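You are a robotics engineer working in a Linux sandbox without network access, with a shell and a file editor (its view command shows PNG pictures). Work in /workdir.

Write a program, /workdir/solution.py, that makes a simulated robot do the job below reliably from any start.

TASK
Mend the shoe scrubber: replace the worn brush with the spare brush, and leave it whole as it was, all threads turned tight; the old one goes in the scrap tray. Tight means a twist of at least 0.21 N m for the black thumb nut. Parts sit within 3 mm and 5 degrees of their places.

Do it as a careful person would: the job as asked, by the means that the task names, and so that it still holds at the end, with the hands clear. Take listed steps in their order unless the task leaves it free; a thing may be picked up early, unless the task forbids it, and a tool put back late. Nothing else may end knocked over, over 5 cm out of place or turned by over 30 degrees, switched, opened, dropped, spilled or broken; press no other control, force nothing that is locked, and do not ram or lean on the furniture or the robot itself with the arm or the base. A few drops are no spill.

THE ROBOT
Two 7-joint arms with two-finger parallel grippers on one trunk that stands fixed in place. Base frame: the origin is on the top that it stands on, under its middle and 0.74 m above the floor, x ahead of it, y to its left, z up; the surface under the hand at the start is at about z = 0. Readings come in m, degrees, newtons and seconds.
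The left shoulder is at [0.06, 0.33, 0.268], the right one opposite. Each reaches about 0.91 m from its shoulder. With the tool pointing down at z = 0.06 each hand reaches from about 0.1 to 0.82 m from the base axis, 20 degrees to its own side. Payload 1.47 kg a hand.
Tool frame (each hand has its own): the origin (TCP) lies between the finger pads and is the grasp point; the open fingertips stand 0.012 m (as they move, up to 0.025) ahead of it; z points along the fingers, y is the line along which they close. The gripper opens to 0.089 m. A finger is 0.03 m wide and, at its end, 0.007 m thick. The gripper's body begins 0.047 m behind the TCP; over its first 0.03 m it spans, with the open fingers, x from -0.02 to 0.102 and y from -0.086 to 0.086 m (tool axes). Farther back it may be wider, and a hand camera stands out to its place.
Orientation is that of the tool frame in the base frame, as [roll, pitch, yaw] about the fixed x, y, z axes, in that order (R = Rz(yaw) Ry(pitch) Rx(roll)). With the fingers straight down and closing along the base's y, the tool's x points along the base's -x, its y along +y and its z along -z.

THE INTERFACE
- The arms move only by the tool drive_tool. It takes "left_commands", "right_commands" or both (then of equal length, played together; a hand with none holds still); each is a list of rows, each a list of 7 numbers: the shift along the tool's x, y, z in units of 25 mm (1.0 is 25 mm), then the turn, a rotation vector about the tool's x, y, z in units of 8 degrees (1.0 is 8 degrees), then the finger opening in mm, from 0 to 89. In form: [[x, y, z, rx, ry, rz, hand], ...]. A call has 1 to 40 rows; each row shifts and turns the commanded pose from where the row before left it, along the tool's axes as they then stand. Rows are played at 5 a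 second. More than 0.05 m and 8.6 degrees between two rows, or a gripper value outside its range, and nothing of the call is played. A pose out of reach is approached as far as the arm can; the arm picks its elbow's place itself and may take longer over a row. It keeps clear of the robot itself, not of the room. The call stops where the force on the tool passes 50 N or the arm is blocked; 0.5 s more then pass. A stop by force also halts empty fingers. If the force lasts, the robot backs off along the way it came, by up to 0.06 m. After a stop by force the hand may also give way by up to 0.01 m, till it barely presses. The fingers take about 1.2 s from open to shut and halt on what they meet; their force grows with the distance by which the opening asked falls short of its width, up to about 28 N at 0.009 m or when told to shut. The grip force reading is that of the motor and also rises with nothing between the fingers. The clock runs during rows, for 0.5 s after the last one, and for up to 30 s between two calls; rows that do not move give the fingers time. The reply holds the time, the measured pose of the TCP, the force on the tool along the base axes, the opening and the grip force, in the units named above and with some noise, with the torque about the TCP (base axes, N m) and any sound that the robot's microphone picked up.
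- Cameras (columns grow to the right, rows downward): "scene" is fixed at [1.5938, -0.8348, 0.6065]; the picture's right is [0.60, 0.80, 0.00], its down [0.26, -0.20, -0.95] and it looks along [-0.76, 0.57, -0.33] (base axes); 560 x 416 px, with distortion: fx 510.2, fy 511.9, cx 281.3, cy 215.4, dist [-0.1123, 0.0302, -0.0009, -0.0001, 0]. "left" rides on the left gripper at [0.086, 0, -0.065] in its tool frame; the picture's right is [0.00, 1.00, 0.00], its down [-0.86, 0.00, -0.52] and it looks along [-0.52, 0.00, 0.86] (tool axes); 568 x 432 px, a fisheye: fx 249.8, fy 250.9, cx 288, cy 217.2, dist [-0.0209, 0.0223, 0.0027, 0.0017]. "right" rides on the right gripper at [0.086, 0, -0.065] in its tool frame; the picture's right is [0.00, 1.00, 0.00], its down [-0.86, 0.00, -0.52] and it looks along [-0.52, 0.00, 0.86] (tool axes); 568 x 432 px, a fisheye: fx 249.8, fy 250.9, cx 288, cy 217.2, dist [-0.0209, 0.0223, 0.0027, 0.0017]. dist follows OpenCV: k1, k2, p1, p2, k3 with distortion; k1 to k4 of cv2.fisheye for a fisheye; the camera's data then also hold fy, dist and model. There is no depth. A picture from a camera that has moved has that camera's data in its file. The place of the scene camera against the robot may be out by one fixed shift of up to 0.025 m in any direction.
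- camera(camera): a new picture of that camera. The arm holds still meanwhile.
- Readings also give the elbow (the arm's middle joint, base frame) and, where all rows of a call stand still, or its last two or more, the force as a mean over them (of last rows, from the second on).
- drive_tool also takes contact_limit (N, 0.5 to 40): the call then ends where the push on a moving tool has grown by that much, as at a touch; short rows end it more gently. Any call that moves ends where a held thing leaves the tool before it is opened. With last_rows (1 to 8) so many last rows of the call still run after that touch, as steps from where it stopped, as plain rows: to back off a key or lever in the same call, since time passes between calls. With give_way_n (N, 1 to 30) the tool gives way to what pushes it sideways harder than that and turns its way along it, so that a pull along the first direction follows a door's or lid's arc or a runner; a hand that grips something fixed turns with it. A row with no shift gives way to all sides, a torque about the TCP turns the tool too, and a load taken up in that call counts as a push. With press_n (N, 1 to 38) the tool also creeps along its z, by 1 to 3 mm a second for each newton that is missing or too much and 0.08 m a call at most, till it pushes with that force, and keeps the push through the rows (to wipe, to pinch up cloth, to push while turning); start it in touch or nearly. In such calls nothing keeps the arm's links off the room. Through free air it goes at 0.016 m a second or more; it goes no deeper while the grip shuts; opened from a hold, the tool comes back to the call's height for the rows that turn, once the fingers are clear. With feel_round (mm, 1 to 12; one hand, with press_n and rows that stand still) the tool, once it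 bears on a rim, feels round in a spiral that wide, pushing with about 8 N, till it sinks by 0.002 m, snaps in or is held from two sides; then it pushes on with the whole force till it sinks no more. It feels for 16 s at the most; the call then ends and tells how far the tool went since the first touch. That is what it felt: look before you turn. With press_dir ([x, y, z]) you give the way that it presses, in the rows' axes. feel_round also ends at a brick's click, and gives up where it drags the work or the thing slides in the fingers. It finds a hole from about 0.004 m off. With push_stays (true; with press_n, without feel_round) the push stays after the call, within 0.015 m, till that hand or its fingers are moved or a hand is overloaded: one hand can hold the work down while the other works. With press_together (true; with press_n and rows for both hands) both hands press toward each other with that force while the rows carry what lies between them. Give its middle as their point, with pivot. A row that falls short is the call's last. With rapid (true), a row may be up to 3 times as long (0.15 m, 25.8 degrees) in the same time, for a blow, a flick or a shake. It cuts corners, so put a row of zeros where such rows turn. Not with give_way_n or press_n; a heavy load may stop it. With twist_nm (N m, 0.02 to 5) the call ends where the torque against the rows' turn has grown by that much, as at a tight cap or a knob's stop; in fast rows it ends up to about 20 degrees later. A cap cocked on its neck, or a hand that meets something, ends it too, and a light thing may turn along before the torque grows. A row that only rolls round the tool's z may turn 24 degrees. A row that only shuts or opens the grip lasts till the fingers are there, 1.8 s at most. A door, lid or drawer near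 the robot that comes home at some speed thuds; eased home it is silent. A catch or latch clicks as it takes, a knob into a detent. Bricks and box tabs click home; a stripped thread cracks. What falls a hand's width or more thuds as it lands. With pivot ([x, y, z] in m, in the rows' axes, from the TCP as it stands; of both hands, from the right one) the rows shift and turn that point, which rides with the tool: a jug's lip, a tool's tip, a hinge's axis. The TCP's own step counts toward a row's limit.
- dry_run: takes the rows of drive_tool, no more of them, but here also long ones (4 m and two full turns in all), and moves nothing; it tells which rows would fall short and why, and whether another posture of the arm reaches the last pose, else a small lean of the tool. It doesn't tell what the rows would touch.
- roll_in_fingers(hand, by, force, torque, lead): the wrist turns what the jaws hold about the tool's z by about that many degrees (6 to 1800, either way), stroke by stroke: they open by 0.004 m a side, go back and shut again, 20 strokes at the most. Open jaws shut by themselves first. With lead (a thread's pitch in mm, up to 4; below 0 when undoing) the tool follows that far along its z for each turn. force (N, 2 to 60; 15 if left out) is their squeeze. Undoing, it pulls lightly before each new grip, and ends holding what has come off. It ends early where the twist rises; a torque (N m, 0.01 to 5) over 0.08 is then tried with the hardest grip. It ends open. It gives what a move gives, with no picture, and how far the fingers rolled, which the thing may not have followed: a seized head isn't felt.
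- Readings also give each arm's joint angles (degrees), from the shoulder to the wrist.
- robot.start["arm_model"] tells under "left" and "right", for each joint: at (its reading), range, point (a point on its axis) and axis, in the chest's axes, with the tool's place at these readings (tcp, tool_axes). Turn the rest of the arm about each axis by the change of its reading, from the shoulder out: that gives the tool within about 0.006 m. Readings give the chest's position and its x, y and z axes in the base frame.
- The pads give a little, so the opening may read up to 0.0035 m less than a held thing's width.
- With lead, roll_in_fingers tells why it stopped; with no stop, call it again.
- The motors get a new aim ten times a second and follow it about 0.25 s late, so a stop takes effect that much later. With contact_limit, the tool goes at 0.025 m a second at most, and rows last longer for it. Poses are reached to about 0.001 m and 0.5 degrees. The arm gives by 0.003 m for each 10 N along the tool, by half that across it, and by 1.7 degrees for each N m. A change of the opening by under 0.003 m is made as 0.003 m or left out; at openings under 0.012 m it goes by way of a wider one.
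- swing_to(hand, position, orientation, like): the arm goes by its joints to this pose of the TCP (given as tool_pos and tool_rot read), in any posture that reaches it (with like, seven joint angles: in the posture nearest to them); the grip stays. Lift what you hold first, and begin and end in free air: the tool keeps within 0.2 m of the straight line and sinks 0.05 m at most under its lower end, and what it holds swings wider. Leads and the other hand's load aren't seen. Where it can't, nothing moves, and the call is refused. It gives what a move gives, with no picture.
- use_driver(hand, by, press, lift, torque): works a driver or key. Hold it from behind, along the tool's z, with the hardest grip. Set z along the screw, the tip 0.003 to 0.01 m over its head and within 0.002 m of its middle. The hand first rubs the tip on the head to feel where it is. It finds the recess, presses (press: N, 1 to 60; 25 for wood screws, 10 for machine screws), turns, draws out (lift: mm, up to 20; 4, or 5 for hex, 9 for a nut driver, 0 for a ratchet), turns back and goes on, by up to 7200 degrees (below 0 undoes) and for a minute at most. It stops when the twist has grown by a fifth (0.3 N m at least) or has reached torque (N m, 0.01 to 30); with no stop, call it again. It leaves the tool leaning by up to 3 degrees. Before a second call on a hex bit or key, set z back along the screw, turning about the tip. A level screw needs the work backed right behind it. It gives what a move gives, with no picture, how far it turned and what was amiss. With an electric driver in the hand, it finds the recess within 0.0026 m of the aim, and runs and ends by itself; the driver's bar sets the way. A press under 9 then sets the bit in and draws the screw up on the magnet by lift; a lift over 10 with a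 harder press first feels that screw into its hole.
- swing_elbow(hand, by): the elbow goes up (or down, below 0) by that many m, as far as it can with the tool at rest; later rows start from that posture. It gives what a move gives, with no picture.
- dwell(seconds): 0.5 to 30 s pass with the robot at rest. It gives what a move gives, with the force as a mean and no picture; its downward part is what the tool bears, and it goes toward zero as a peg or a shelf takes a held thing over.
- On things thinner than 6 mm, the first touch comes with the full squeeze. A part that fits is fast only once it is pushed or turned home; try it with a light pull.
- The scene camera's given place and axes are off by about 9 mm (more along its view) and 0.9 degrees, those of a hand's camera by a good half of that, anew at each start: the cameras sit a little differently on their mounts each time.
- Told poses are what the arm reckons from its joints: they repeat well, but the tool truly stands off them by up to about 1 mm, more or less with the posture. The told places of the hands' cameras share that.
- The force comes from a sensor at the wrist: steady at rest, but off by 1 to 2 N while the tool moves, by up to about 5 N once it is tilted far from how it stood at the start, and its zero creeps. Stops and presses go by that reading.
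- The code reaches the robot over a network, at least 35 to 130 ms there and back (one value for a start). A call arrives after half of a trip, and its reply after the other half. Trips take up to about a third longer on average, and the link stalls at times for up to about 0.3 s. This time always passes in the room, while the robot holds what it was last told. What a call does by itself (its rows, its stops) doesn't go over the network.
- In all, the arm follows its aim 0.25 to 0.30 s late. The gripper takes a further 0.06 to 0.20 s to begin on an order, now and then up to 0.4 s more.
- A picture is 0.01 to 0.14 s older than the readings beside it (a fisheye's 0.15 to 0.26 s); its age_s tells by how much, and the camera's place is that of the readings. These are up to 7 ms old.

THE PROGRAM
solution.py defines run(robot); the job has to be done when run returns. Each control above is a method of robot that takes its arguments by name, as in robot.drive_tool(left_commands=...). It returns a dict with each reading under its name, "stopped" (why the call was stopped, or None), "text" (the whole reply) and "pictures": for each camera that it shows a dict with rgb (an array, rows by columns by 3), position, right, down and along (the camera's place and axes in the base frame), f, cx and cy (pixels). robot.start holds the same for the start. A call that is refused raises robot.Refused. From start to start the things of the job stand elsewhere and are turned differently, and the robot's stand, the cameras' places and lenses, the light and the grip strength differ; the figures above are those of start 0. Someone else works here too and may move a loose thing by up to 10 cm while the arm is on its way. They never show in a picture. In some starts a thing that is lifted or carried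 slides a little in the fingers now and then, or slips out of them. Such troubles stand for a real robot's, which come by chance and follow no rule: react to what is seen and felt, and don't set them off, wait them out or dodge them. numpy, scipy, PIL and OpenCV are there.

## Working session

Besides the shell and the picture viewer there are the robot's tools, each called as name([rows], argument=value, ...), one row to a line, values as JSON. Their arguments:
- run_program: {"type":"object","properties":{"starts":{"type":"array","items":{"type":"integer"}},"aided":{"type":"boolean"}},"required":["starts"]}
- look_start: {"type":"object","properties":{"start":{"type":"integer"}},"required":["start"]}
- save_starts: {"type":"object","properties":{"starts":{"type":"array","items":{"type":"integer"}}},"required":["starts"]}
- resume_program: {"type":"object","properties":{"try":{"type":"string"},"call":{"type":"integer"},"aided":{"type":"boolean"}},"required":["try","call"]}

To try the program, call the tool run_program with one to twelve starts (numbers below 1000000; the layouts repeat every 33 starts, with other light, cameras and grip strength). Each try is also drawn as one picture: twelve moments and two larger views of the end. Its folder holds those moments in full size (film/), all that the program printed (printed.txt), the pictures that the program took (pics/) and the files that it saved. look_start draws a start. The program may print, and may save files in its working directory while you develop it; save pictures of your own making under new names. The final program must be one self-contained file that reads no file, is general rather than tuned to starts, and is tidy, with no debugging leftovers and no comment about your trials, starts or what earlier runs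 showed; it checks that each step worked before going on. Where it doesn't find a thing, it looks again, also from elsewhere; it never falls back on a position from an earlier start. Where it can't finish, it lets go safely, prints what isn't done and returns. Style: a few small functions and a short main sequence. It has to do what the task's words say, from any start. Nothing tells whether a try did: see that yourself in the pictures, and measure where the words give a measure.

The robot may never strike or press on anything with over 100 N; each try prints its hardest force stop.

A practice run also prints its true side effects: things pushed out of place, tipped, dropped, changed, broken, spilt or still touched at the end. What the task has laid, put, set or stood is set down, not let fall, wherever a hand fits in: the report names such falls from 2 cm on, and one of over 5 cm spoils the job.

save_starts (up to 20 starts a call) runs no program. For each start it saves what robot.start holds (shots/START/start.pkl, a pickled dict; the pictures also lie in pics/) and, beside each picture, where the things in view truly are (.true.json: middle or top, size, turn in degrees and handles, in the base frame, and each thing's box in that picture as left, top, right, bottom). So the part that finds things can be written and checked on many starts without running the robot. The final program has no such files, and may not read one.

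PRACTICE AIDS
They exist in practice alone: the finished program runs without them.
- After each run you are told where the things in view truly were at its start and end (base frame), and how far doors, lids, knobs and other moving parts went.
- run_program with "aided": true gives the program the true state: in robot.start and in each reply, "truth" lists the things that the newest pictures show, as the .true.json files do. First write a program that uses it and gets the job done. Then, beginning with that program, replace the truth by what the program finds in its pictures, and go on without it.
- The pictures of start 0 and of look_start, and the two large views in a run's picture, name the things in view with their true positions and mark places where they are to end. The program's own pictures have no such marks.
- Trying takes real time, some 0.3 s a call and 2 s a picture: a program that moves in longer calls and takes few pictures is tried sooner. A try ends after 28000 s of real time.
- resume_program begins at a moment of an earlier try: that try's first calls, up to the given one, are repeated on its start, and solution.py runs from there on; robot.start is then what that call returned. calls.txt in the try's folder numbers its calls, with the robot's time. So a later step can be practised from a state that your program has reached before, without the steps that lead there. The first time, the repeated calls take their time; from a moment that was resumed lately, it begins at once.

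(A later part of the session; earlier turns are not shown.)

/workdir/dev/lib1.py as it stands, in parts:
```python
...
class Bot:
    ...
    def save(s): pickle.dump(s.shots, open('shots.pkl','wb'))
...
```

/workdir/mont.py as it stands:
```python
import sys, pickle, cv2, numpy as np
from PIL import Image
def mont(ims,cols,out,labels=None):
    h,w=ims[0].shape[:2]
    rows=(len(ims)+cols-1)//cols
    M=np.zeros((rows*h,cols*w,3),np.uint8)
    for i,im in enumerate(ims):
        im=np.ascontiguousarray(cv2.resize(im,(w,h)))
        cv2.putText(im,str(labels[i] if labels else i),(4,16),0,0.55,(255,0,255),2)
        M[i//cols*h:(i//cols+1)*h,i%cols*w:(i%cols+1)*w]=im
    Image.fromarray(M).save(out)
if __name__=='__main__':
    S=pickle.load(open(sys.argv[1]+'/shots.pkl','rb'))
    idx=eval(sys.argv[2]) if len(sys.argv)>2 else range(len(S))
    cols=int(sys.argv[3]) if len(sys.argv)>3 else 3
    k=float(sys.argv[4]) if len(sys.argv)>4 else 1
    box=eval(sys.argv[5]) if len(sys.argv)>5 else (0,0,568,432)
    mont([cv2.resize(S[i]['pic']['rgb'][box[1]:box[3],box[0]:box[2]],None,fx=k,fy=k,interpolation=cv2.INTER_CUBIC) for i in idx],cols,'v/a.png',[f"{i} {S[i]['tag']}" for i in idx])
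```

```bash
cd /workdir; grep wall runs/0{08,09,10,11}*/printed.txt; cut -c1-170 runs/008*/printed.txt
```

```text
runs/008_start0/printed.txt:wall 1798318669.5562367
runs/008_start0/printed.txt:wall 1798318718.945236 49.388999700546265 16.4
runs/008_start2/printed.txt:wall 1798318666.1335301
runs/008_start2/printed.txt:wall 1798318748.928559 82.79502940177917 29.1
runs/008_start20/printed.txt:wall 1798318662.4563339
runs/008_start20/printed.txt:wall 1798318749.6217186 87.16538524627686 30.1
runs/008_start7/printed.txt:wall 1798318666.2485015
runs/008_start7/printed.txt:wall 1798318758.9276652 92.67916417121887 32.0
wall 1798318669.5562367
 t 2.6 [0.38, 0.4505, 0.3598] [179.8, -0.1, 0.3] F [0.1, -0.1, 0.0] T [0.02, 0.02, 0.0] w 0.0888 0.1 q [-10, -26, -8, 120, -3, 86, -17] stop None
 t 2.6 [0.3792, -0.2, 0.3599] [179.8, -0.2, 0.0] F [0.2, 0.1, -0.1] T [-0.01, 0.03, 0.0] w 0.0888 0.2 q [70, -33, -34, 119, -18, 89, 41] stop None
 t 2.6 [0.38, 0.4505, 0.3598] [179.8, -0.1, 0.3] F [0.1, -0.1, 0.0] T [0.02, 0.02, 0.0] w 0.0888 0.1 q [-10, -26, -8, 120, -3, 86, -17] stop None
 t 2.6 [0.3792, -0.2, 0.3599] [179.8, -0.2, 0.0] F [0.2, 0.1, -0.1] T [-0.01, 0.03, 0.0] w 0.0888 0.2 q [70, -33, -34, 119, -18, 89, 41] stop None
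 t 6.9 [0.5958, -0.1676, 0.1898] [-180.0, 0.2, -52.7] F [0.0, 0.1, -0.3] T [-0.01, -0.01, 0.0] w 0.0888 0.2 q [58, 27, -49, 98, 22, 65, 55] stop None
 t 8.8 [0.5964, -0.1691, 0.1908] [180.0, 0.0, 36.9] F [0.2, 0.1, -0.1] T [-0.03, 0.03, 0.0] w 0.0888 0.1 q [45, 22, -34, 98, 14, 63, -29] stop None
 t 10.7 [0.5953, -0.1685, 0.1891] [179.9, 0.1, 127.1] F [0.2, -0.1, 0.1] T [0.01, 0.03, 0.0] w 0.0888 0.2 q [35, 20, -21, 99, 8, 62, -115] stop None
wall 1798318718.945236 49.388999700546265 16.4
wall 1798318666.1335301
 t 2.9 [0.3802, 0.4494, 0.3602] [-179.7, 0.0, -0.1] F [-0.1, 0.2, -0.1] T [-0.04, -0.02, 0.01] w 0.0888 0.0 q [-39, -27, 14, 120, 6, 86, -27] stop None
 t 2.9 [0.3802, -0.1999, 0.3604] [-179.8, 0.0, 0.0] F [-0.1, 0.1, 0.1] T [-0.02, -0.02, 0.0] w 0.0888 0.1 q [15, -26, 5, 120, 2, 86, 20] stop None
 t 2.9 [0.3802, 0.4494, 0.3602] [-179.7, 0.0, -0.1] F [-0.1, 0.2, -0.1] T [-0.04, -0.02, 0.01] w 0.0888 0.0 q [-39, -27, 14, 120, 6, 86, -27] stop None
 t 2.9 [0.3802, -0.1999, 0.3604] [-179.8, 0.0, 0.0] F [-0.1, 0.1, 0.1] T [-0.02, -0.02, 0.0] w 0.0888 0.1 q [15, -26, 5, 120, 2, 86, 20] stop None
 t 7.7 [0.3244, 0.1736, 0.1889] [179.8, -0.1, -48.1] F [-0.1, -0.1, 0.1] T [0.02, -0.01, -0.01] w 0.0888 0.1 q [34, 24, 34, 96, -15, 64, 120] stop None
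 t 9.7 [0.3245, 0.1742, 0.1901] [-179.9, -0.3, 42.0] F [0.1, -0.2, -0.1] T [0.02, 0.01, -0.01] w 0.0888 0.0 q [23, 28, 47, 96, -22, 66, 35] stop None
 t 11.7 [0.3237, 0.174, 0.1906] [180.0, -0.1, 132.0] F [0.0, 0.3, -0.1] T [-0.04, 0.01, 0.0] w 0.0888 0.0 q [13, 36, 63, 95, -34, 71, -48] stop None
 t 19.4 [0.3254, 0.174, 0.1915] [-179.6, 0.1, -138.0] F [-0.2, 0.3, 0.1] T [-0.04, -0.04, 0.0] w 0.0888 0.1 q [15, -32, 14, 151, 9, 59, -115] stop None
 t 21.4 [0.3248, 0.1743, 0.1903] [-180.0, 0.3, -47.6] F [0.0, 0.3, 0.3] T [-0.05, -0.01, 0.0] w 0.0888 0.1 q [-4, -35, 31, 150, 20, 62, -34] stop None
 t 23.4 [0.3235, 0.174, 0.1899] [179.8, 0.0, 41.8] F [-0.2, 0.4, 0.1] T [-0.06, -0.04, 0.0] w 0.0888 0.0 q [-22, -45, 47, 150, 34, 69, 43] stop None
wall 1798318748.928559 82.79502940177917 29.1
wall 1798318662.4563339
 t 2.9 [0.38, 0.4501, 0.3599] [179.9, 0.2, 0.2] F [0.0, 0.0, 0.0] T [0.0, -0.01, -0.01] w 0.0888 0.0 q [-2, -27, -14, 120, -6, 86, -14] stop None
 t 2.9 [0.3799, -0.2, 0.36] [-179.9, 0.1, -0.2] F [0.1, 0.2, 0.0] T [-0.02, 0.01, 0.01] w 0.0888 0.1 q [26, -25, -3, 120, -1, 86, 23] stop None
 t 2.9 [0.38, 0.4501, 0.3599] [179.9, 0.2, 0.2] F [0.0, 0.0, 0.0] T [0.0, -0.01, -0.01] w 0.0888 0.0 q [-2, -27, -14, 120, -6, 86, -14] stop None
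 t 2.9 [0.3799, -0.2, 0.36] [-179.9, 0.1, -0.2] F [0.1, 0.2, 0.0] T [-0.02, 0.01, 0.01] w 0.0888 0.1 q [26, -25, -3, 120, -1, 86, 23] stop None
 t 8.2 [0.1846, 0.0326, 0.1898] [179.9, -0.1, 1.1] F [0.1, 0.2, 0.6] T [-0.01, 0.01, 0.0] w 0.0888 0.1 q [39, -16, 30, 138, 10, 56, 62] stop None
 t 10.3 [0.1855, 0.0327, 0.1905] [180.0, -0.3, 90.9] F [0.1, -0.1, 0.1] T [0.03, 0.03, 0.0] w 0.0888 0.0 q [51, -15, 19, 138, 6, 56, -25] stop None
 t 12.3 [0.1849, 0.0328, 0.1895] [-179.9, 0.0, -178.9] F [0.3, 0.2, 0.3] T [-0.01, 0.06, 0.0] w 0.0888 0.0 q [60, -14, 10, 138, 3, 56, -112] stop None
 t 20.4 [0.1861, 0.0337, 0.188] [179.9, 0.3, -178.8] F [-0.2, 0.2, 0.1] T [-0.03, -0.05, -0.02] w 0.0888 0.0 q [72, -27, -4, 149, -3, 58, -110] stop None
 t 22.4 [0.1845, 0.0331, 0.19] [179.6, 0.0, -89.0] F [0.1, 0.2, 0.1] T [-0.02, 0.0, -0.01] w 0.0888 0.2 q [55, -27, 12, 149, 7, 58, -28] stop None
 t 24.4 [0.1854, 0.0329, 0.1899] [-179.8, -0.2, 0.8] F [-0.2, 0.2, 0.0] T [-0.04, -0.04, -0.01] w 0.0888 0.0 q [38, -30, 27, 148, 15, 60, 55] stop None
wall 1798318749.6217186 87.16538524627686 30.1
wall 1798318666.2485015
 t 2.8 [0.3802, 0.4502, 0.3597] [-179.8, 0.0, -0.1] F [0.2, 0.2, 0.1] T [-0.03, 0.04, 0.0] w 0.0889 0.0 q [-11, -26, -7, 120, -3, 86, -17] stop None
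 t 2.8 [0.3797, -0.1996, 0.3595] [179.9, -0.2, -0.2] F [0.0, 0.1, -0.2] T [-0.01, 0.01, 0.0] w 0.0889 0.1 q [16, -26, 4, 120, 2, 86, 20] stop None
 t 2.8 [0.3802, 0.4502, 0.3597] [-179.8, 0.0, -0.1] F [0.2, 0.2, 0.1] T [-0.03, 0.04, 0.0] w 0.0889 0.0 q [-11, -26, -7, 120, -3, 86, -17] stop None
 t 2.8 [0.3797, -0.1996, 0.3595] [179.9, -0.2, -0.2] F [0.0, 0.1, -0.2] T [-0.01, 0.01, 0.0] w 0.0889 0.1 q [16, -26, 4, 120, 2, 86, 20] stop None
 t 7.7 [0.3181, 0.1994, 0.1907] [179.6, 0.3, -80.0] F [0.0, -0.1, 0.0] T [0.02, 0.0, 0.0] w 0.0889 0.0 q [40, 28, 30, 90, -14, 66, 153] stop None
 t 9.7 [0.3204, 0.1985, 0.1903] [179.8, -0.3, 10.4] F [0.0, -0.4, -0.1] T [0.06, -0.01, 0.0] w 0.0889 0.0 q [29, 32, 45, 89, -24, 69, 68] stop None
 t 11.6 [0.3206, 0.1998, 0.1898] [-179.7, -0.1, 99.9] F [0.2, 0.0, 0.0] T [0.01, 0.02, 0.0] w 0.0889 0.1 q [19, 40, 61, 88, -36, 73, -15] stop None
 t 13.5 [0.3189, 0.198, 0.19] [-179.9, 0.1, -170.1] F [0.2, -0.1, 0.0] T [0.02, 0.03, 0.0] w 0.0889 0.2 q [14, 50, 74, 88, -48, 80, -98] stop None
 t 21.0 [0.3204, 0.1979, 0.1914] [-179.8, 0.1, -169.9] F [0.2, 0.1, 0.4] T [-0.02, 0.03, 0.0] w 0.0889 0.1 q [50, -37, -22, 153, -14, 62, -130] stop None
 t 22.9 [0.3199, 0.1993, 0.19] [179.9, 0.1, -80.1] F [0.0, 0.1, 0.3] T [-0.02, 0.0, 0.01] w 0.0889 0.0 q [31, -34, -4, 154, -2, 60, -51] stop None
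 t 24.8 [0.3201, 0.1993, 0.1898] [179.8, 0.1, 9.9] F [0.0, 0.1, 0.1] T [-0.01, 0.0, 0.0] w 0.0889 0.1 q [12, -35, 14, 154, 9, 61, 28] stop None
 t 26.7 [0.3201, 0.1992, 0.1901] [179.9, -0.2, 100.3] F [0.0, 0.4, 0.4] T [-0.06, 0.0, 0.0] w 0.0889 0.0 q [-8, -40, 32, 153, 22, 64, 108] stop None
wall 1798318758.9276652 92.67916417121887 32.0grep: runs/009*/printed.txt: No such file or directory
grep: runs/010*/printed.txt: No such file or directory
grep: runs/011*/printed.txt: No such file or directory
```

```bash
cd /workdir/dev; cat > vis0.py <<'E'
import numpy as np, cv2, pickle, json, glob
from scipy.spatial.transform import Rotation as Rot
from PIL import Image
def rz(a): return Rot.from_euler('z', a, degrees=True).as_matrix()
def frame(p,R=np.eye(3)):
    T=np.eye(4); T[:3,:3]=R; T[:3,3]=p; return T
def apply(T,P): return P@T[:3,:3].T+T[:3,3]
inv=np.linalg.inv
def twist(v): return frame(v[:3],Rot.from_rotvec(v[3:]).as_matrix())
def camT(pic): return frame(pic['position'],Rot.from_matrix(np.array([pic['right'],pic['down'],pic['along']]).T).as_matrix())
def pix(pic,Q):
    r=np.hypot(Q[...,0],Q[...,1])+1e-12; t=np.arctan2(r,Q[...,2]); k=pic['dist']; t2=t*t
    s=t*(1+t2*(k[0]+t2*(k[1]+t2*(k[2]+t2*k[3]))))/r
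    return np.stack([pic['f']*s*Q[...,0]+pic['cx'],pic['fy']*s*Q[...,1]+pic['cy']],-1)
def rect(pic,Tcam,Tobj,z,xr,yr,res):
    X,Y=np.meshgrid(np.arange(*xr,res),np.arange(*yr,res))
    P=np.stack([X,Y,np.full_like(X,z)],-1)
    uv=pix(pic,apply(inv(Tcam)@Tobj,P)).astype(np.float32)
    return cv2.remap(pic['rgb'],uv[...,0],uv[...,1],cv2.INTER_CUBIC)
def load(r): return pickle.load(open(f'/workdir/runs/{r}/shots.pkl','rb'))
E
python3 - <<'E'
import sys; sys.path.insert(0,'/workdir')
from vis0 import *
from mont import mont
ims=[]
for r in ['008_start0','008_start2','008_start20','008_start7']:
    S=load(r); print(r,[(s['tag'],s['cam'][0]) for s in S])
    ims+= [S[3]['pic']['rgb'],S[4]['pic']['rgb'],S[6]['pic']['rgb']]
mont(ims,3,'/workdir/v/a.png')
E
```

```text
008_start0 [('start', 's'), ('start', 'r'), ('start', 'l'), ('survey', 'l'), ('survey', 'r'), ('calib', 'r'), ('calib', 'r'), ('calib', 'r'), ('spare', 'r'), ('spare', 'r'), ('spare', 'r')]
008_start2 [('start', 's'), ('start', 'r'), ('start', 'l'), ('survey', 'l'), ('survey', 'r'), ('calib', 'r'), ('calib', 'r'), ('calib', 'r'), ('calib', 'l'), ('calib', 'l'), ('calib', 'l'), ('spare', 'l'), ('spare', 'l'), ('spare', 'l')]
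008_start20 [('start', 's'), ('start', 'r'), ('start', 'l'), ('survey', 'l'), ('survey', 'r'), ('calib', 'r'), ('calib', 'r'), ('calib', 'r'), ('calib', 'l'), ('calib', 'l'), ('calib', 'l'), ('spare', 'l'), ('spare', 'l'), ('spare', 'l')]
008_start7 [('start', 's'), ('start', 'r'), ('start', 'l'), ('survey', 'l'), ('survey', 'r'), ('calib', 'r'), ('calib', 'r'), ('calib', 'r'), ('calib', 'r'), ('calib', 'l'), ('calib', 'l'), ('calib', 'l'), ('calib', 'l'), ('spare', 'l'), ('spare', 'l'), ('spare', 'l')]
```

View /workdir/v/a.png

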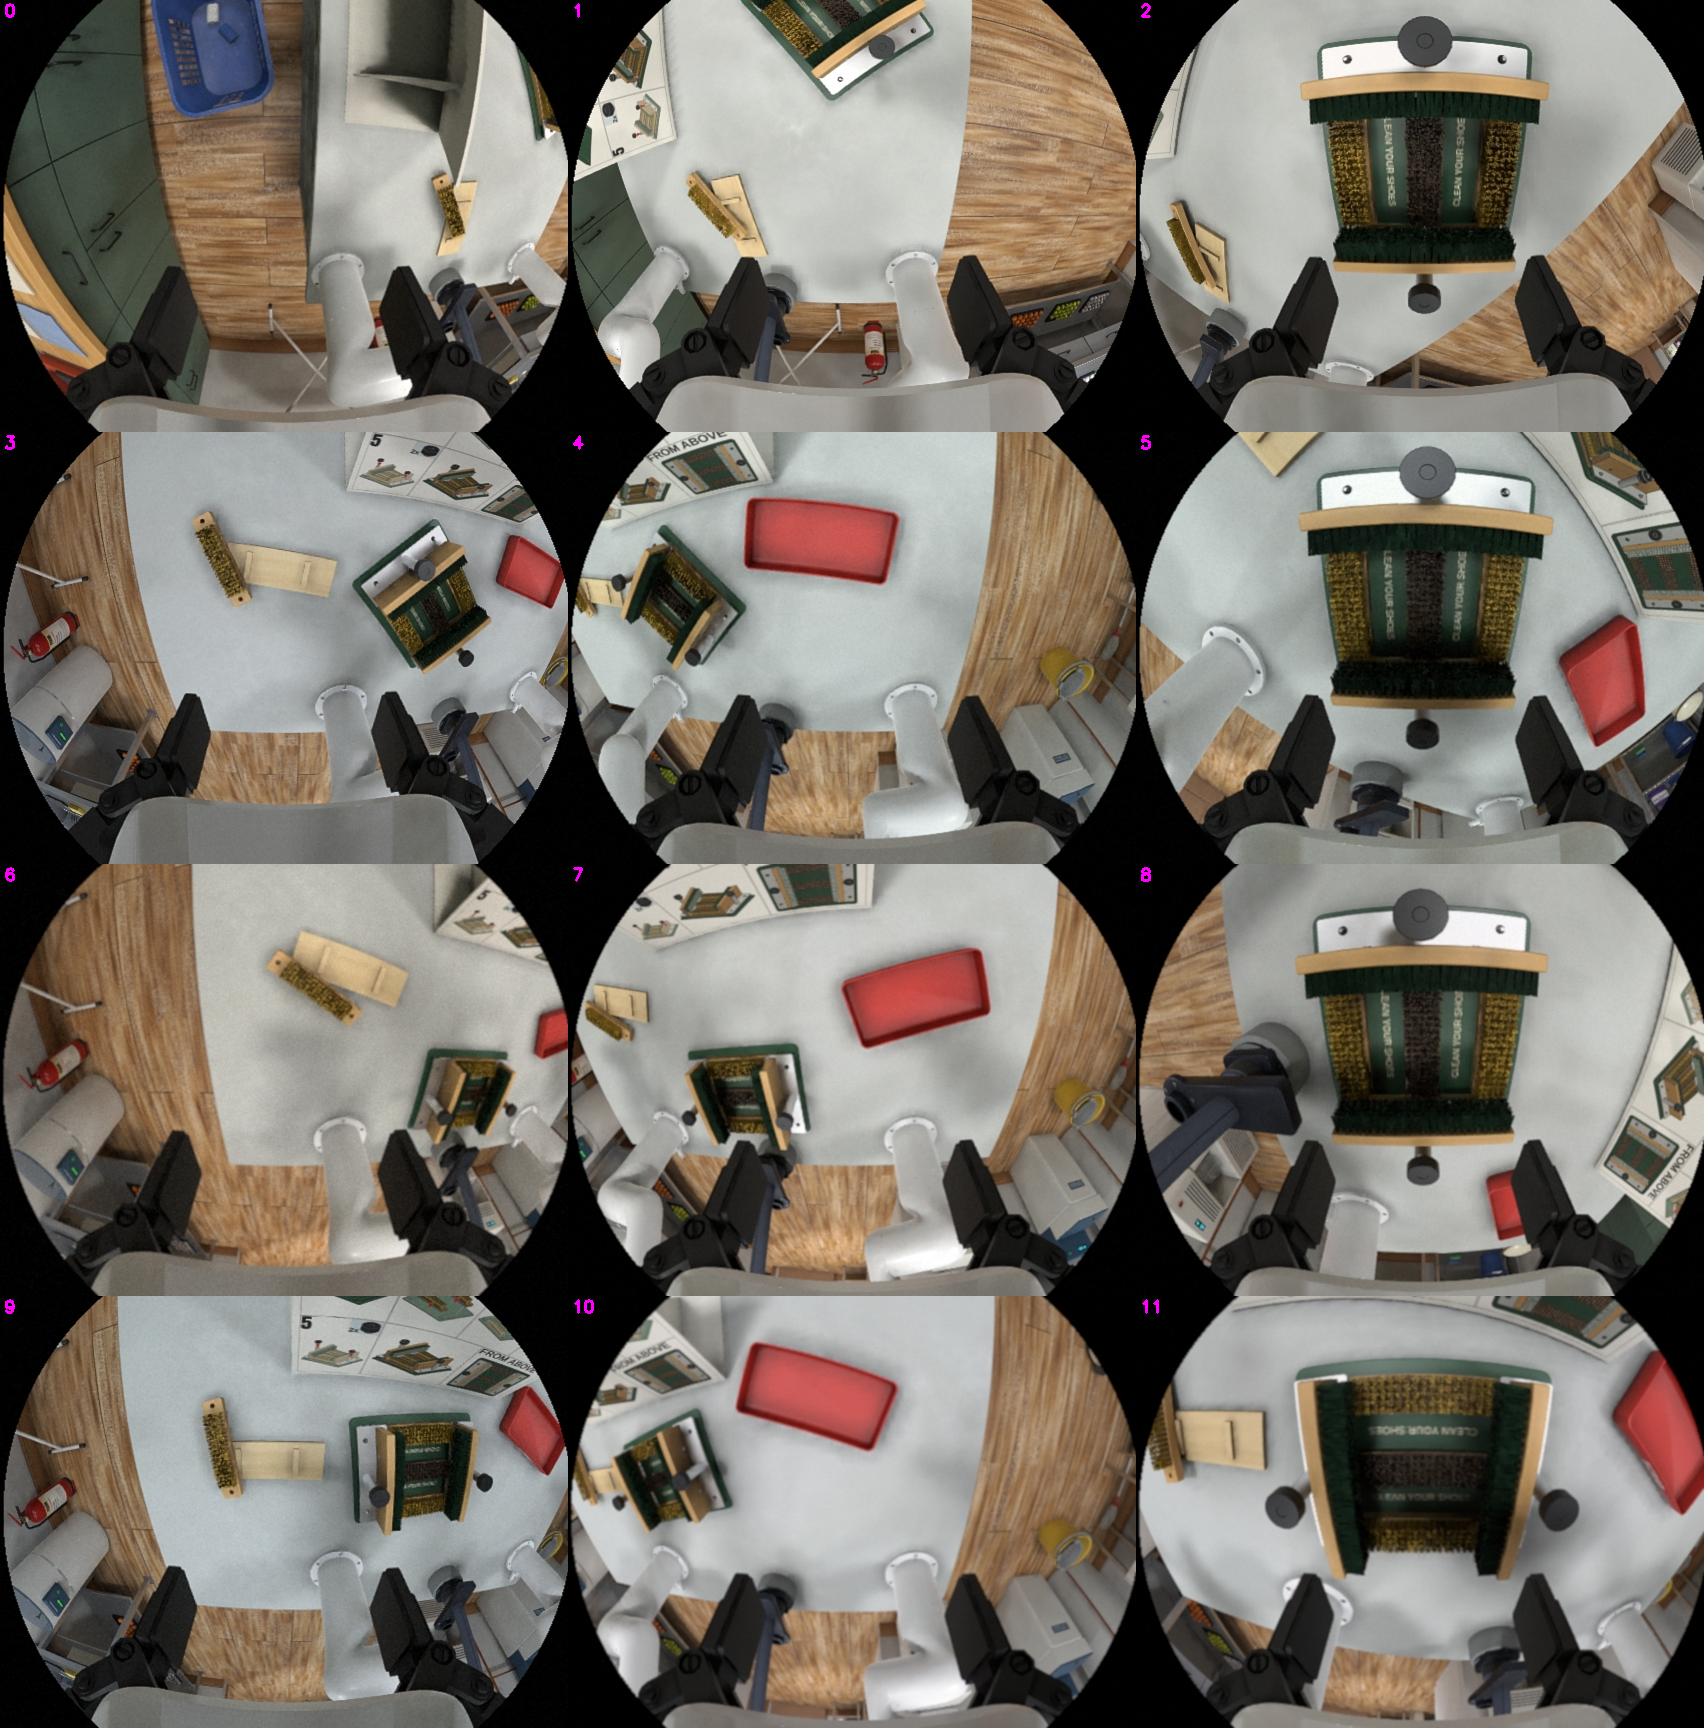

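```bash
cd /workdir/dev; cat > fit0.py <<'E'
from vis0 import *
from dataclasses import dataclass
def rpy(r): return Rot.from_euler('xyz', r, degrees=True).as_matrix()
def tip_reach(w): return np.interp(w,[0,.02,.032,.045,.06,.075,.089],[.025,.025,.0246,.0233,.021,.017,.0123])
def smooth(x,a,b): return np.clip((x-a)/(b-a),0,1)
class View:
    def __init__(s,hand,pic,state):
        s.hand,s.pic=hand,pic; s.told=camT(pic)
        s.tool=frame(state[hand+'_tool_pos'],rpy(state[hand+'_tool_rot'])); s.width=state[hand+'_gripper_width']
        s.rgb=cv2.GaussianBlur(pic['rgb'].astype(np.float32),(0,0),0.6)
        L=np.log(cv2.GaussianBlur(s.rgb,(0,0),0.6)+6)
        a,b,l=L[...,0]-L[...,1],L[...,2]-L[...,1],L[...,1]
        grey=(np.hypot(a,b)<0.17)&(l>4.4); grey[330:]=False
        if grey.sum()>2000:
            for _ in range(2):
                a,b,l=a-np.median(a[grey]),b-np.median(b[grey]),l-np.median(l[grey]); grey&=np.hypot(a,b)<0.05
        else: l=l-5.2
        s.a,s.b,s.l=a,b,l
        s.m=dict(green=smooth(-a,0.06,0.2),wood=smooth(a,0.06,0.14)*smooth(-a,-0.6,-0.45)*smooth(-b,0.1,0.2)*smooth(b,-0.95,-0.7),
          black=smooth(-l,0.3,0.55)*smooth(-np.hypot(a,b),-0.25,-0.15), yellow=smooth(-b,0.65,0.95)*smooth(a,0,0.06)*smooth(-a,-0.45,-0.35),red=smooth(a,0.45,0.7))
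def outline(cx,cy,hx,hy,r,step):
    P=[];N=[]
    for k,(sx,sy) in enumerate([(1,1),(-1,1),(-1,-1),(1,-1)]):
        n=max(1,int(round(r*np.pi/2/step*1.5)))
        for t in (k+(np.arange(n)+.5)/n)*np.pi/2:
            if r>0.003: N.append([np.cos(t),np.sin(t)]); P.append([sx*(hx-r)+r*np.cos(t),sy*(hy-r)+r*np.sin(t)])
    for sg in (1,-1):
        n=int(2*(hx-r)/step)
        for x in ((np.arange(n)+.5)/max(n,1)*2-1)*(hx-r): P.append([x,sg*hy]); N.append([0,sg])
        n=int(2*(hy-r)/step)
        for y in ((np.arange(n)+.5)/max(n,1)*2-1)*(hy-r): P.append([sg*hx,y]); N.append([sg,0])
    return np.array(P)+[cx,cy],np.array(N,float)
def solid(mat,x,y,z,r=0.002,hole=False): return dict(mat=mat,lo=np.array([x[0],y[0],z[0]]),hi=np.array([x[1],y[1],z[1]]),r=r,hole=hole)
def disc(mat,x,y,r,z,hole=False): return solid(mat,(x-r,x+r),(y-r,y+r),z,r,hole)
def blocked(P,C,lo,hi):
    d=C-P; d[np.abs(d)<1e-9]=1e-9
    t0,t1=(lo-P)/d,(hi-P)/d
    return np.maximum(np.minimum(t0,t1).max(1),0.0)<np.minimum(np.maximum(t0,t1).min(1),1)
def hand_boxes(w):
    tip=tip_reach(w); out=[(np.array([-0.04,-0.06,-0.2]),np.array([0.043,0.06,-0.045]))]
    for sg in (1,-1):
        for x,y0,y1,z0,z1 in ((0.018,w/2-0.002,w/2+0.012,tip-0.045,tip+0.002),(0.018,w/2,w/2+0.028,tip-0.06,tip-0.018),(0.018,0.02,w/2+0.04,tip-0.1,tip-0.045)):
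            out.append((np.array([-x,min(sg*y0,sg*y1),z0]),np.array([x,max(sg*y0,sg*y1),z1])))
    return out
def silhouette(model,C,step):
    Ps,Ns,Ms,Is=[],[],[],[]
    for i,s in enumerate(model):
        if s['mat'] is None: continue
        c,h=(s['lo']+s['hi'])/2,(s['hi']-s['lo'])/2
        p,n=outline(c[0],c[1],h[0],h[1],s['r'],min(step,h[0]/2) if s['r']>=h[0]-1e-6 else step)
        side=((C[:2]-p)*n).sum(1)>0
        if s['hole']: z=np.full(len(p),s['hi'][2]); n=-n
        else: z=np.where(side,s['lo'][2],s['hi'][2])
        P=np.c_[p,z]; N=np.c_[n,0*z]; ok=np.ones(len(P),bool)
        for j,o in enumerate(model):
            if j!=i and not o['hole']: ok&=~blocked(P+N*0.001+[0,0,0.0005],C,o['lo'],o['hi'])
        Ps.append(P[ok]);Ns.append(N[ok]);Ms+=[s['mat']]*ok.sum();Is+=[i]*ok.sum()
    return np.vstack(Ps),np.vstack(Ns),np.array(Ms),np.array(Is)
def sample(img,uv): return cv2.remap(img,uv[...,0].astype(np.float32),uv[...,1].astype(np.float32),cv2.INTER_LINEAR)
def match(v,cam,model,pose,reach,step=0.004):
    T=inv(cam)@pose; C=inv(T)[:3,3]
    P,N,M,I=silhouette(model,C,step)
    uv=pix(v.pic,apply(T,P)); Q=apply(inv(v.tool)@pose,P); Ct=(inv(v.tool)@cam)[:3,3]
    H,W=v.l.shape
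    ok=(uv[:,0]>5)&(uv[:,0]<W-5)&(uv[:,1]>5)&(uv[:,1]<H-5)&(np.hypot(uv[:,0]-v.pic['cx'],uv[:,1]-v.pic['cy'])<270)
    for lo,hi in hand_boxes(v.width): ok&=~blocked(Q,Ct,lo,hi)
    P,N,M,I,uv=P[ok],N[ok],M[ok],I[ok],uv[ok]
    if len(P)==0: return None
    t=pix(v.pic,apply(T,P+1e-4*np.cross(N,[0,0,1])))-uv; t/=np.linalg.norm(t,axis=1)[:,None]
    n=np.c_[t[:,1],-t[:,0]]; n*=np.sign(((pix(v.pic,apply(T,P+1e-4*N))-uv)*n).sum(1))[:,None]
    s=np.arange(-reach-3,reach+3.01,0.5)
    line=uv[:,None]+n[:,None]*s[None,:,None]
    prof=sum(sample(v.rgb,line+k*t[:,None]) for k in(-1,0,1))/3
    m=np.zeros(line.shape[:2])
    for mat in set(M): m[M==mat]=sample(v.m[mat],line[M==mat])
    g=np.linalg.norm(prof[:,2:]-prof[:,:-2],axis=2)[:,5:-5]
    inside=np.maximum(m[:,:-12],m[:,3:-9]); outside=np.minimum(m[:,12:],m[:,9:-3])
    peak=np.zeros_like(g,bool); peak[:,1:-1]=(g[:,1:-1]>=g[:,:-2])&(g[:,1:-1]>g[:,2:])
    s=s[6:-6]
    score=peak*np.minimum(g,40)*np.clip(inside-outside,0,1)*np.exp(-0.5*(s/reach)**2)
    k=np.clip(score.argmax(1),1,len(s)-2); r=np.arange(len(k))
    g0,g1,g2=g[r,k-1],g[r,k],g[r,k+1]
    off=s[k]+0.25*(g0-g2)/np.minimum(g0-2*g1+g2,-1e-6)
    good=score[r,k]>4
    return dict(P=P[good],N=N[good],n=n[good],uv=(uv+n*off[:,None])[good],I=I[good],total=len(P),all=uv,off=off[good])
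def draw(v,cam,model,pose,reach=3,k=2):
    m=match(v,cam,model,pose,reach)
    im=cv2.resize(v.pic['rgb'],None,fx=k,fy=k,interpolation=cv2.INTER_CUBIC)
    if m:
        for p in m['all']: cv2.circle(im,tuple(np.round((p+.5)*k-.5).astype(int)),1,(255,0,0),-1)
        for p in m['uv']: cv2.circle(im,tuple(np.round((p+.5)*k-.5).astype(int)),1,(0,255,255),-1)
    return im
def fit(views,model,pose,mount,free=(0,1,5),calibrate=(),reaches=(12,8,5,3,2,2)):
    mount=dict(mount); nf=len(free)
    def unpack(x):
        d=np.zeros(6); d[list(free)]=x[:nf]
        return pose@twist(d),{**mount,**{h:mount[h]@twist(x[nf+6*i:nf+6*i+6]) for i,h in enumerate(calibrate)}}
    for reach in reaches:
        ms=[(v,m) for v in views if (m:=match(v,v.told@mount[v.hand],model,pose,reach)) and len(m['P'])]
        def res(x):
            T,mo=unpack(x)
            return np.concatenate([((pix(v.pic,apply(inv(v.told@mo[v.hand])@T,m['P']))-m['uv'])*m['n']).sum(1) for v,m in ms])
        n=nf+6*len(calibrate); x=np.zeros(n); r0=res(x)
        J=np.array([(res(e*1e-5)-r0)/1e-5 for e in np.eye(n)]).T
        damp=np.array([1/(0.02 if f<3 else 0.3) for f in free]+[1/0.003]*0+([1/0.002]*3+[1/0.004]*3)*len(calibrate))**2
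        for _ in range(6):
            w=1/(1+((r0+J@x)/(0.25*reach))**2)
            x=-np.linalg.solve(J.T@(J*w[:,None])+np.diag(damp),J.T@(w*r0))
        r=r0+J@x
        pose,mount=unpack(x)
    return pose,mount,dict(frac=(np.abs(r)<1).sum()/sum(m['total'] for v,m in ms),mad=np.median(np.abs(r)),n=len(r))
def views_of(r): return [View(s['cam'],s['pic'],s['state']) if s['cam']!='scene' else None for s in load(r)]
def show(T): return np.round(T[:3,3]*1000,2).tolist(),np.round(Rot.from_matrix(T[:3,:3]).as_euler('xyz',degrees=True),2).tolist()
E
cat > t1.py <<'E'
import sys; sys.path.insert(0,'/workdir')
from fit0 import *
from mont import mont
base=[solid('green',(-.13,.13),(-.108,.108),(0,.007),0.012)]
side=lambda s:[solid(None,sorted((s*.056,s*.122)),(-.095,.095),(.007,.024)),solid(None,sorted((s*.054,s*.09)),(-.097,.097),(.02,.082)),disc('black',s*.108,0,.016,(.092,.1035)),disc(None,s*.108,0,.008,(.02,.09))]
model=base+side(1)+side(-1)+[solid(None,(-.09,.09),(-.094,.094),(.007,.04))]
I={'left':np.eye(4),'right':np.eye(4)}
V=views_of('003_start1')[:9]
pose,mo,q=fit(V,model,frame([.313,.134,0],rz(-93)),I,calibrate=('left',),reaches=(16,12,8,5,3,2,2))
print(show(pose),show(mo['left']),q)
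ims=[rect(V[i].pic,V[i].told@mo['left'],pose,z,(-.135,-.045),(-.115,.115),0.00025) for i,z in [(4,.024),(4,.08),(5,.024),(5,.08)]]
for im in ims:
    for x in range(-130,-45,10): cv2.line(im,((x+135)*4,0),((x+135)*4,12),(255,0,0)); cv2.putText(im,str(-x),((x+135)*4-10,24),0,.35,(255,0,0))
    for y in range(-110,115,10): cv2.line(im,(0,(y+115)*4),(12,(y+115)*4),(255,0,0)); cv2.putText(im,str(y),(14,(y+115)*4+4),0,.35,(255,0,0))
Image.fromarray(np.hstack(ims)).save('/workdir/v/a.png')
pickle.dump((pose,mo),open('cal_003.pkl','wb'))
V=views_of('007_start1')
model2=base+[solid(None,(-.122,.122),(-.096,.096),(.007,.022)),solid(None,(-.065,.065),(-.094,.094),(.007,.04))]
pose2,mo,q=fit([V[i] for i in (14,15,16,17,18,23,24,25,26)],model2,pose,mo,calibrate=('right',),reaches=(16,12,8,5,3,2,2))
print(show(pose2),show(mo['right']),q)
pickle.dump((pose2,mo),open('cal_007.pkl','wb'))
E
python3 t1.py
```

```text
([314.14, 134.48, 0.0], [0.0, 0.0, -93.22]) ([6.45, -3.77, 4.2], [0.71, -0.36, -0.6]) {'frac': np.float64(0.7592233009708738), 'mad': np.float64(0.3914191771683425), 'n': 903}
([314.32, 133.38, 0.0], [0.0, 0.0, -93.73]) ([1.97, 0.25, -7.42], [-0.17, -0.39, 0.3]) {'frac': np.float64(0.9239130434782609), 'mad': np.float64(0.2955781156836962), 'n': 1160}
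```

View /workdir/v/a.png

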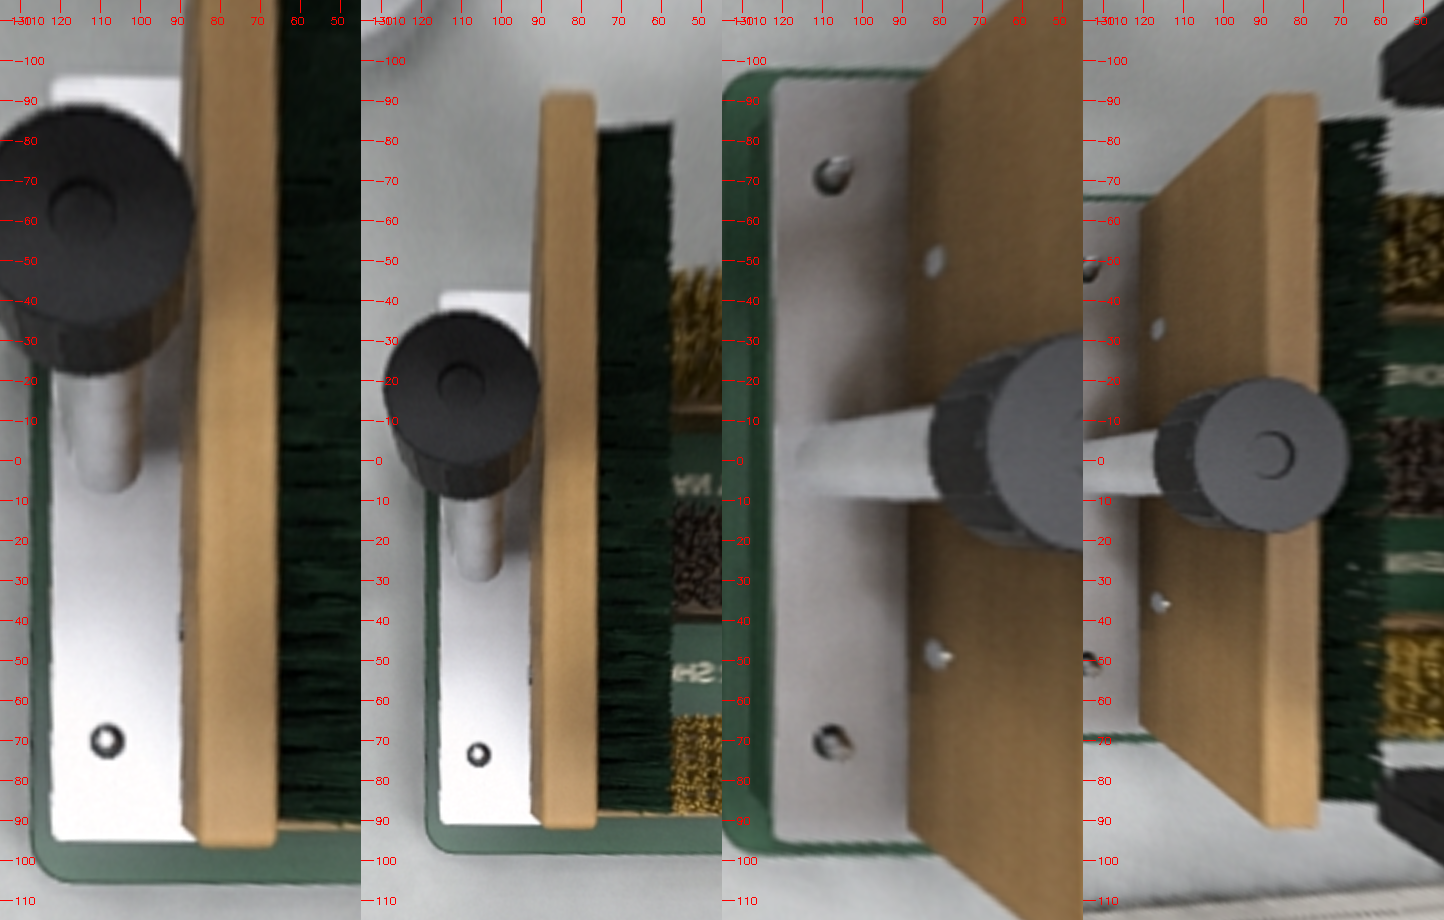

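```bash
cd /workdir/dev; python3 - <<'E'
import re
s=open('fit0.py').read()
s=s.replace("    for mat in set(M): m[M==mat]=sample(v.m[mat],line[M==mat])","    for mat in set(M): m[M==mat]=sample(v.m[mat],line[M==mat]) if mat!='any' else -s/10")
open('fit0.py','w').write(s)
E
cat > dims.py <<'E'
import sys; sys.path.insert(0,'/workdir')
from fit0 import *
from mont import mont
from scipy.optimize import least_squares
def refine(items,build,D,keys,reaches=(5,3,2,2)):
    # items: [view, cam, pose, kind]; per-view free 6dof
    for reach in reaches:
        ms=[]
        for it in items:
            model=build(D,it[3]); m=match(it[0],it[1],model,it[2],reach)
            lo=np.array([model[i]['lo'] for i in m['I']]); hi=np.array([model[i]['hi'] for i in m['I']])
            m['u']=(m['P']-lo)/(hi-lo); ms.append(m)
        def res(x):
            d={**D,**{k:D[k]+x[i]*1e-3 for i,k in enumerate(keys)}}; out=[]
            cache={}
            for j,(it,m) in enumerate(zip(items,ms)):
                if it[3] not in cache:
                    model=build(d,it[3]); cache[it[3]]=(np.array([s['lo'] for s in model]),np.array([s['hi'] for s in model]))
                lo,hi=cache[it[3]]; P=lo[m['I']]+m['u']*(hi-lo)[m['I']]
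                T=it[2]@twist(x[len(keys)+6*j:][:6]*1e-3)
                out.append(((pix(it[0].pic,apply(inv(it[1])@T,P))-m['uv'])*m['n']).sum(1))
            return np.concatenate(out+[x[:len(keys)]*0.3,x[len(keys):]*0.1])
        n=len(keys)+6*len(items); r0=res(np.zeros(n)); J=np.array([(res(e*1e-2)-r0)/1e-2 for e in np.eye(n)]).T; x=np.zeros(n)
        for _ in range(8):
            w=1/(1+((r0+J@x)/(0.2*reach))**2); w[-n:]=1; x=-np.linalg.solve(J.T@(J*w[:,None]),J.T@(w*r0))
        D={**D,**{k:D[k]+x[i]*1e-3 for i,k in enumerate(keys)}}
        for j,it in enumerate(items): it[2]=it[2]@twist(x[len(keys)+6*j:][:6]*1e-3)
    print({k:round(float(D[k])*1000,2) for k in keys},'mad',np.median(np.abs(r0+J@x)))
    return D
D=dict(pz0=0,pz1=.007,pr=.012,b0=.076,b1=.090,by=.092,bz=.08,sx=.122,sy=.095,sz=.024,hy=.07,hr=.004,nr=.016,nz0=.092,nz1=.1035,nx=.108,hx=.108,
   kx=.088,ky=.018,kz=.021,kc=.074,kh=.076,khr=.004,yx=.062,yy=.017,yz=.039)
def S(a,b): return sorted((a,b))
def build(D,kind):
    m=[solid('green',(-.13,.13),(-.108,.108),(D['pz0'],D['pz1']),D['pr'])]
    for s in(1,-1):
        if kind=='whole':
            m+=[solid('wood',S(s*D['b0'],s*D['b1']),(-D['by'],D['by']),(.024,D['bz'])),solid('any',S(s*.06,s*D['sx']),(-D['sy'],D['sy']),(.021,D['sz'])),
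                solid(None,S(s*.056,s*.076),(-.086,.086),(.035,.078)),solid(None,S(s*.094,s*.122),(-.095,.095),(.007,.021)),
                disc('black',s*D['nx'],0,D['nr'],(D['nz0'],D['nz1'])),disc(None,s*.108,0,.008,(.024,.09))]
            m+=[disc('any',s*D['hx'],t*D['hy'],D['hr'],(.021,D['sz']),True) for t in(1,-1)]
        else:
            m+=[solid(None,S(s*.094,s*.122),(-.095,.095),(.007,.021)),disc(None,s*.108,0,.004,(.021,.096))]
        c=s*D['kc']
        m+=[solid('wood',(-D['kx'],D['kx']),(c-D['ky'],c+D['ky']),(.007,D['kz']),.005),solid('yellow',(-D['yx'],D['yx']),(c-D['yy'],c+D['yy']),(.021,D['yz']))]
        if kind!='whole': m+=[disc('any',t*D['kh'],c,D['khr'],(.007,D['kz']),True) for t in(1,-1)]
    return m
if __name__=='__main__':
    items=[]
    pose,mo=pickle.load(open('cal_003.pkl','rb')); V=views_of('003_start1')
    items+=[[v,v.told@mo['left'],pose,'whole'] for v in V[:6]]
    pose,mo=pickle.load(open('cal_007.pkl','rb')); V=views_of('007_start1')
    items+=[[V[i],V[i].told@mo['right'],pose,'bare'] for i in (14,15,16,17,18,23,24,25,26)]
    I={'left':np.eye(4),'right':np.eye(4)}
    for r,p in [('008_start0',(.596,-.169,37)),('008_start2',(.324,.174,-138)),('008_start20',(.185,.033,-89))]:
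        V=[v for v,s in zip(views_of(r),load(r)) if s['tag']=='calib']
        pose,mo,q=fit(V,build(D,'whole'),frame([*p[:2],0],rz(p[2])),I,calibrate=tuple({v.hand for v in V}),reaches=(16,12,8,5,3,2,2))
        print(r,show(pose),show(mo['left']),show(mo['right']),q)
        items+=[[v,v.told@mo[v.hand],pose,'whole'] for v in V]
    D=refine(items,build,D,[k for k in D if k not in('pr','pz0')])
    pickle.dump(D,open('D.pkl','wb'))
    mont([draw(items[i][0],items[i][1],build(D,items[i][3]),items[i][2])[:700,150:1000] for i in (0,4,8,14)],2,'/workdir/v/a.png')
E
python3 dims.py
```

```text
008_start0 ([596.27, -167.71, 0.0], [0.0, 0.0, 36.86]) ([0.0, 0.0, 0.0], [0.0, 0.0, 0.0]) ([-1.01, 5.42, -0.45], [0.02, 0.1, 0.07]) {'frac': np.float64(0.6605968639352554), 'mad': np.float64(0.211858481439122), 'n': 1352}
008_start2 ([323.64, 174.37, 0.0], [0.0, 0.0, -138.55]) ([-0.24, 2.25, -15.19], [0.29, -0.42, 0.76]) ([-0.91, 2.73, 3.52], [-0.36, 0.16, -0.16]) {'frac': np.float64(0.6457410784058348), 'mad': np.float64(0.312584164328902), 'n': 2688}
008_start20 ([184.91, 31.9, 0.0], [0.0, 0.0, -88.56]) ([0.81, 0.65, -0.2], [0.14, -0.24, -0.01]) ([-0.51, -3.62, 0.25], [-0.34, 0.63, -0.18]) {'frac': np.float64(0.5818417639429313), 'mad': np.float64(0.40941283161941944), 'n': 2511}
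{'pz1': 4.43, 'b0': 75.88, 'b1': 89.83, 'by': 91.96, 'bz': 78.47, 'sx': 121.81, 'sy': 94.89, 'sz': 23.77, 'hy': 70.21, 'hr': 4.28, 'nr': 15.87, 'nz0': 89.64, 'nz1': 102.21, 'nx': 107.93, 'hx': 108.01, 'kx': 87.87, 'ky': 18.22, 'kz': 18.5, 'kc': 73.99, 'kh': 77.11, 'khr': 3.82, 'yx': 63.06, 'yy': 15.25, 'yz': 32.37} mad 0.1633810228664597
```

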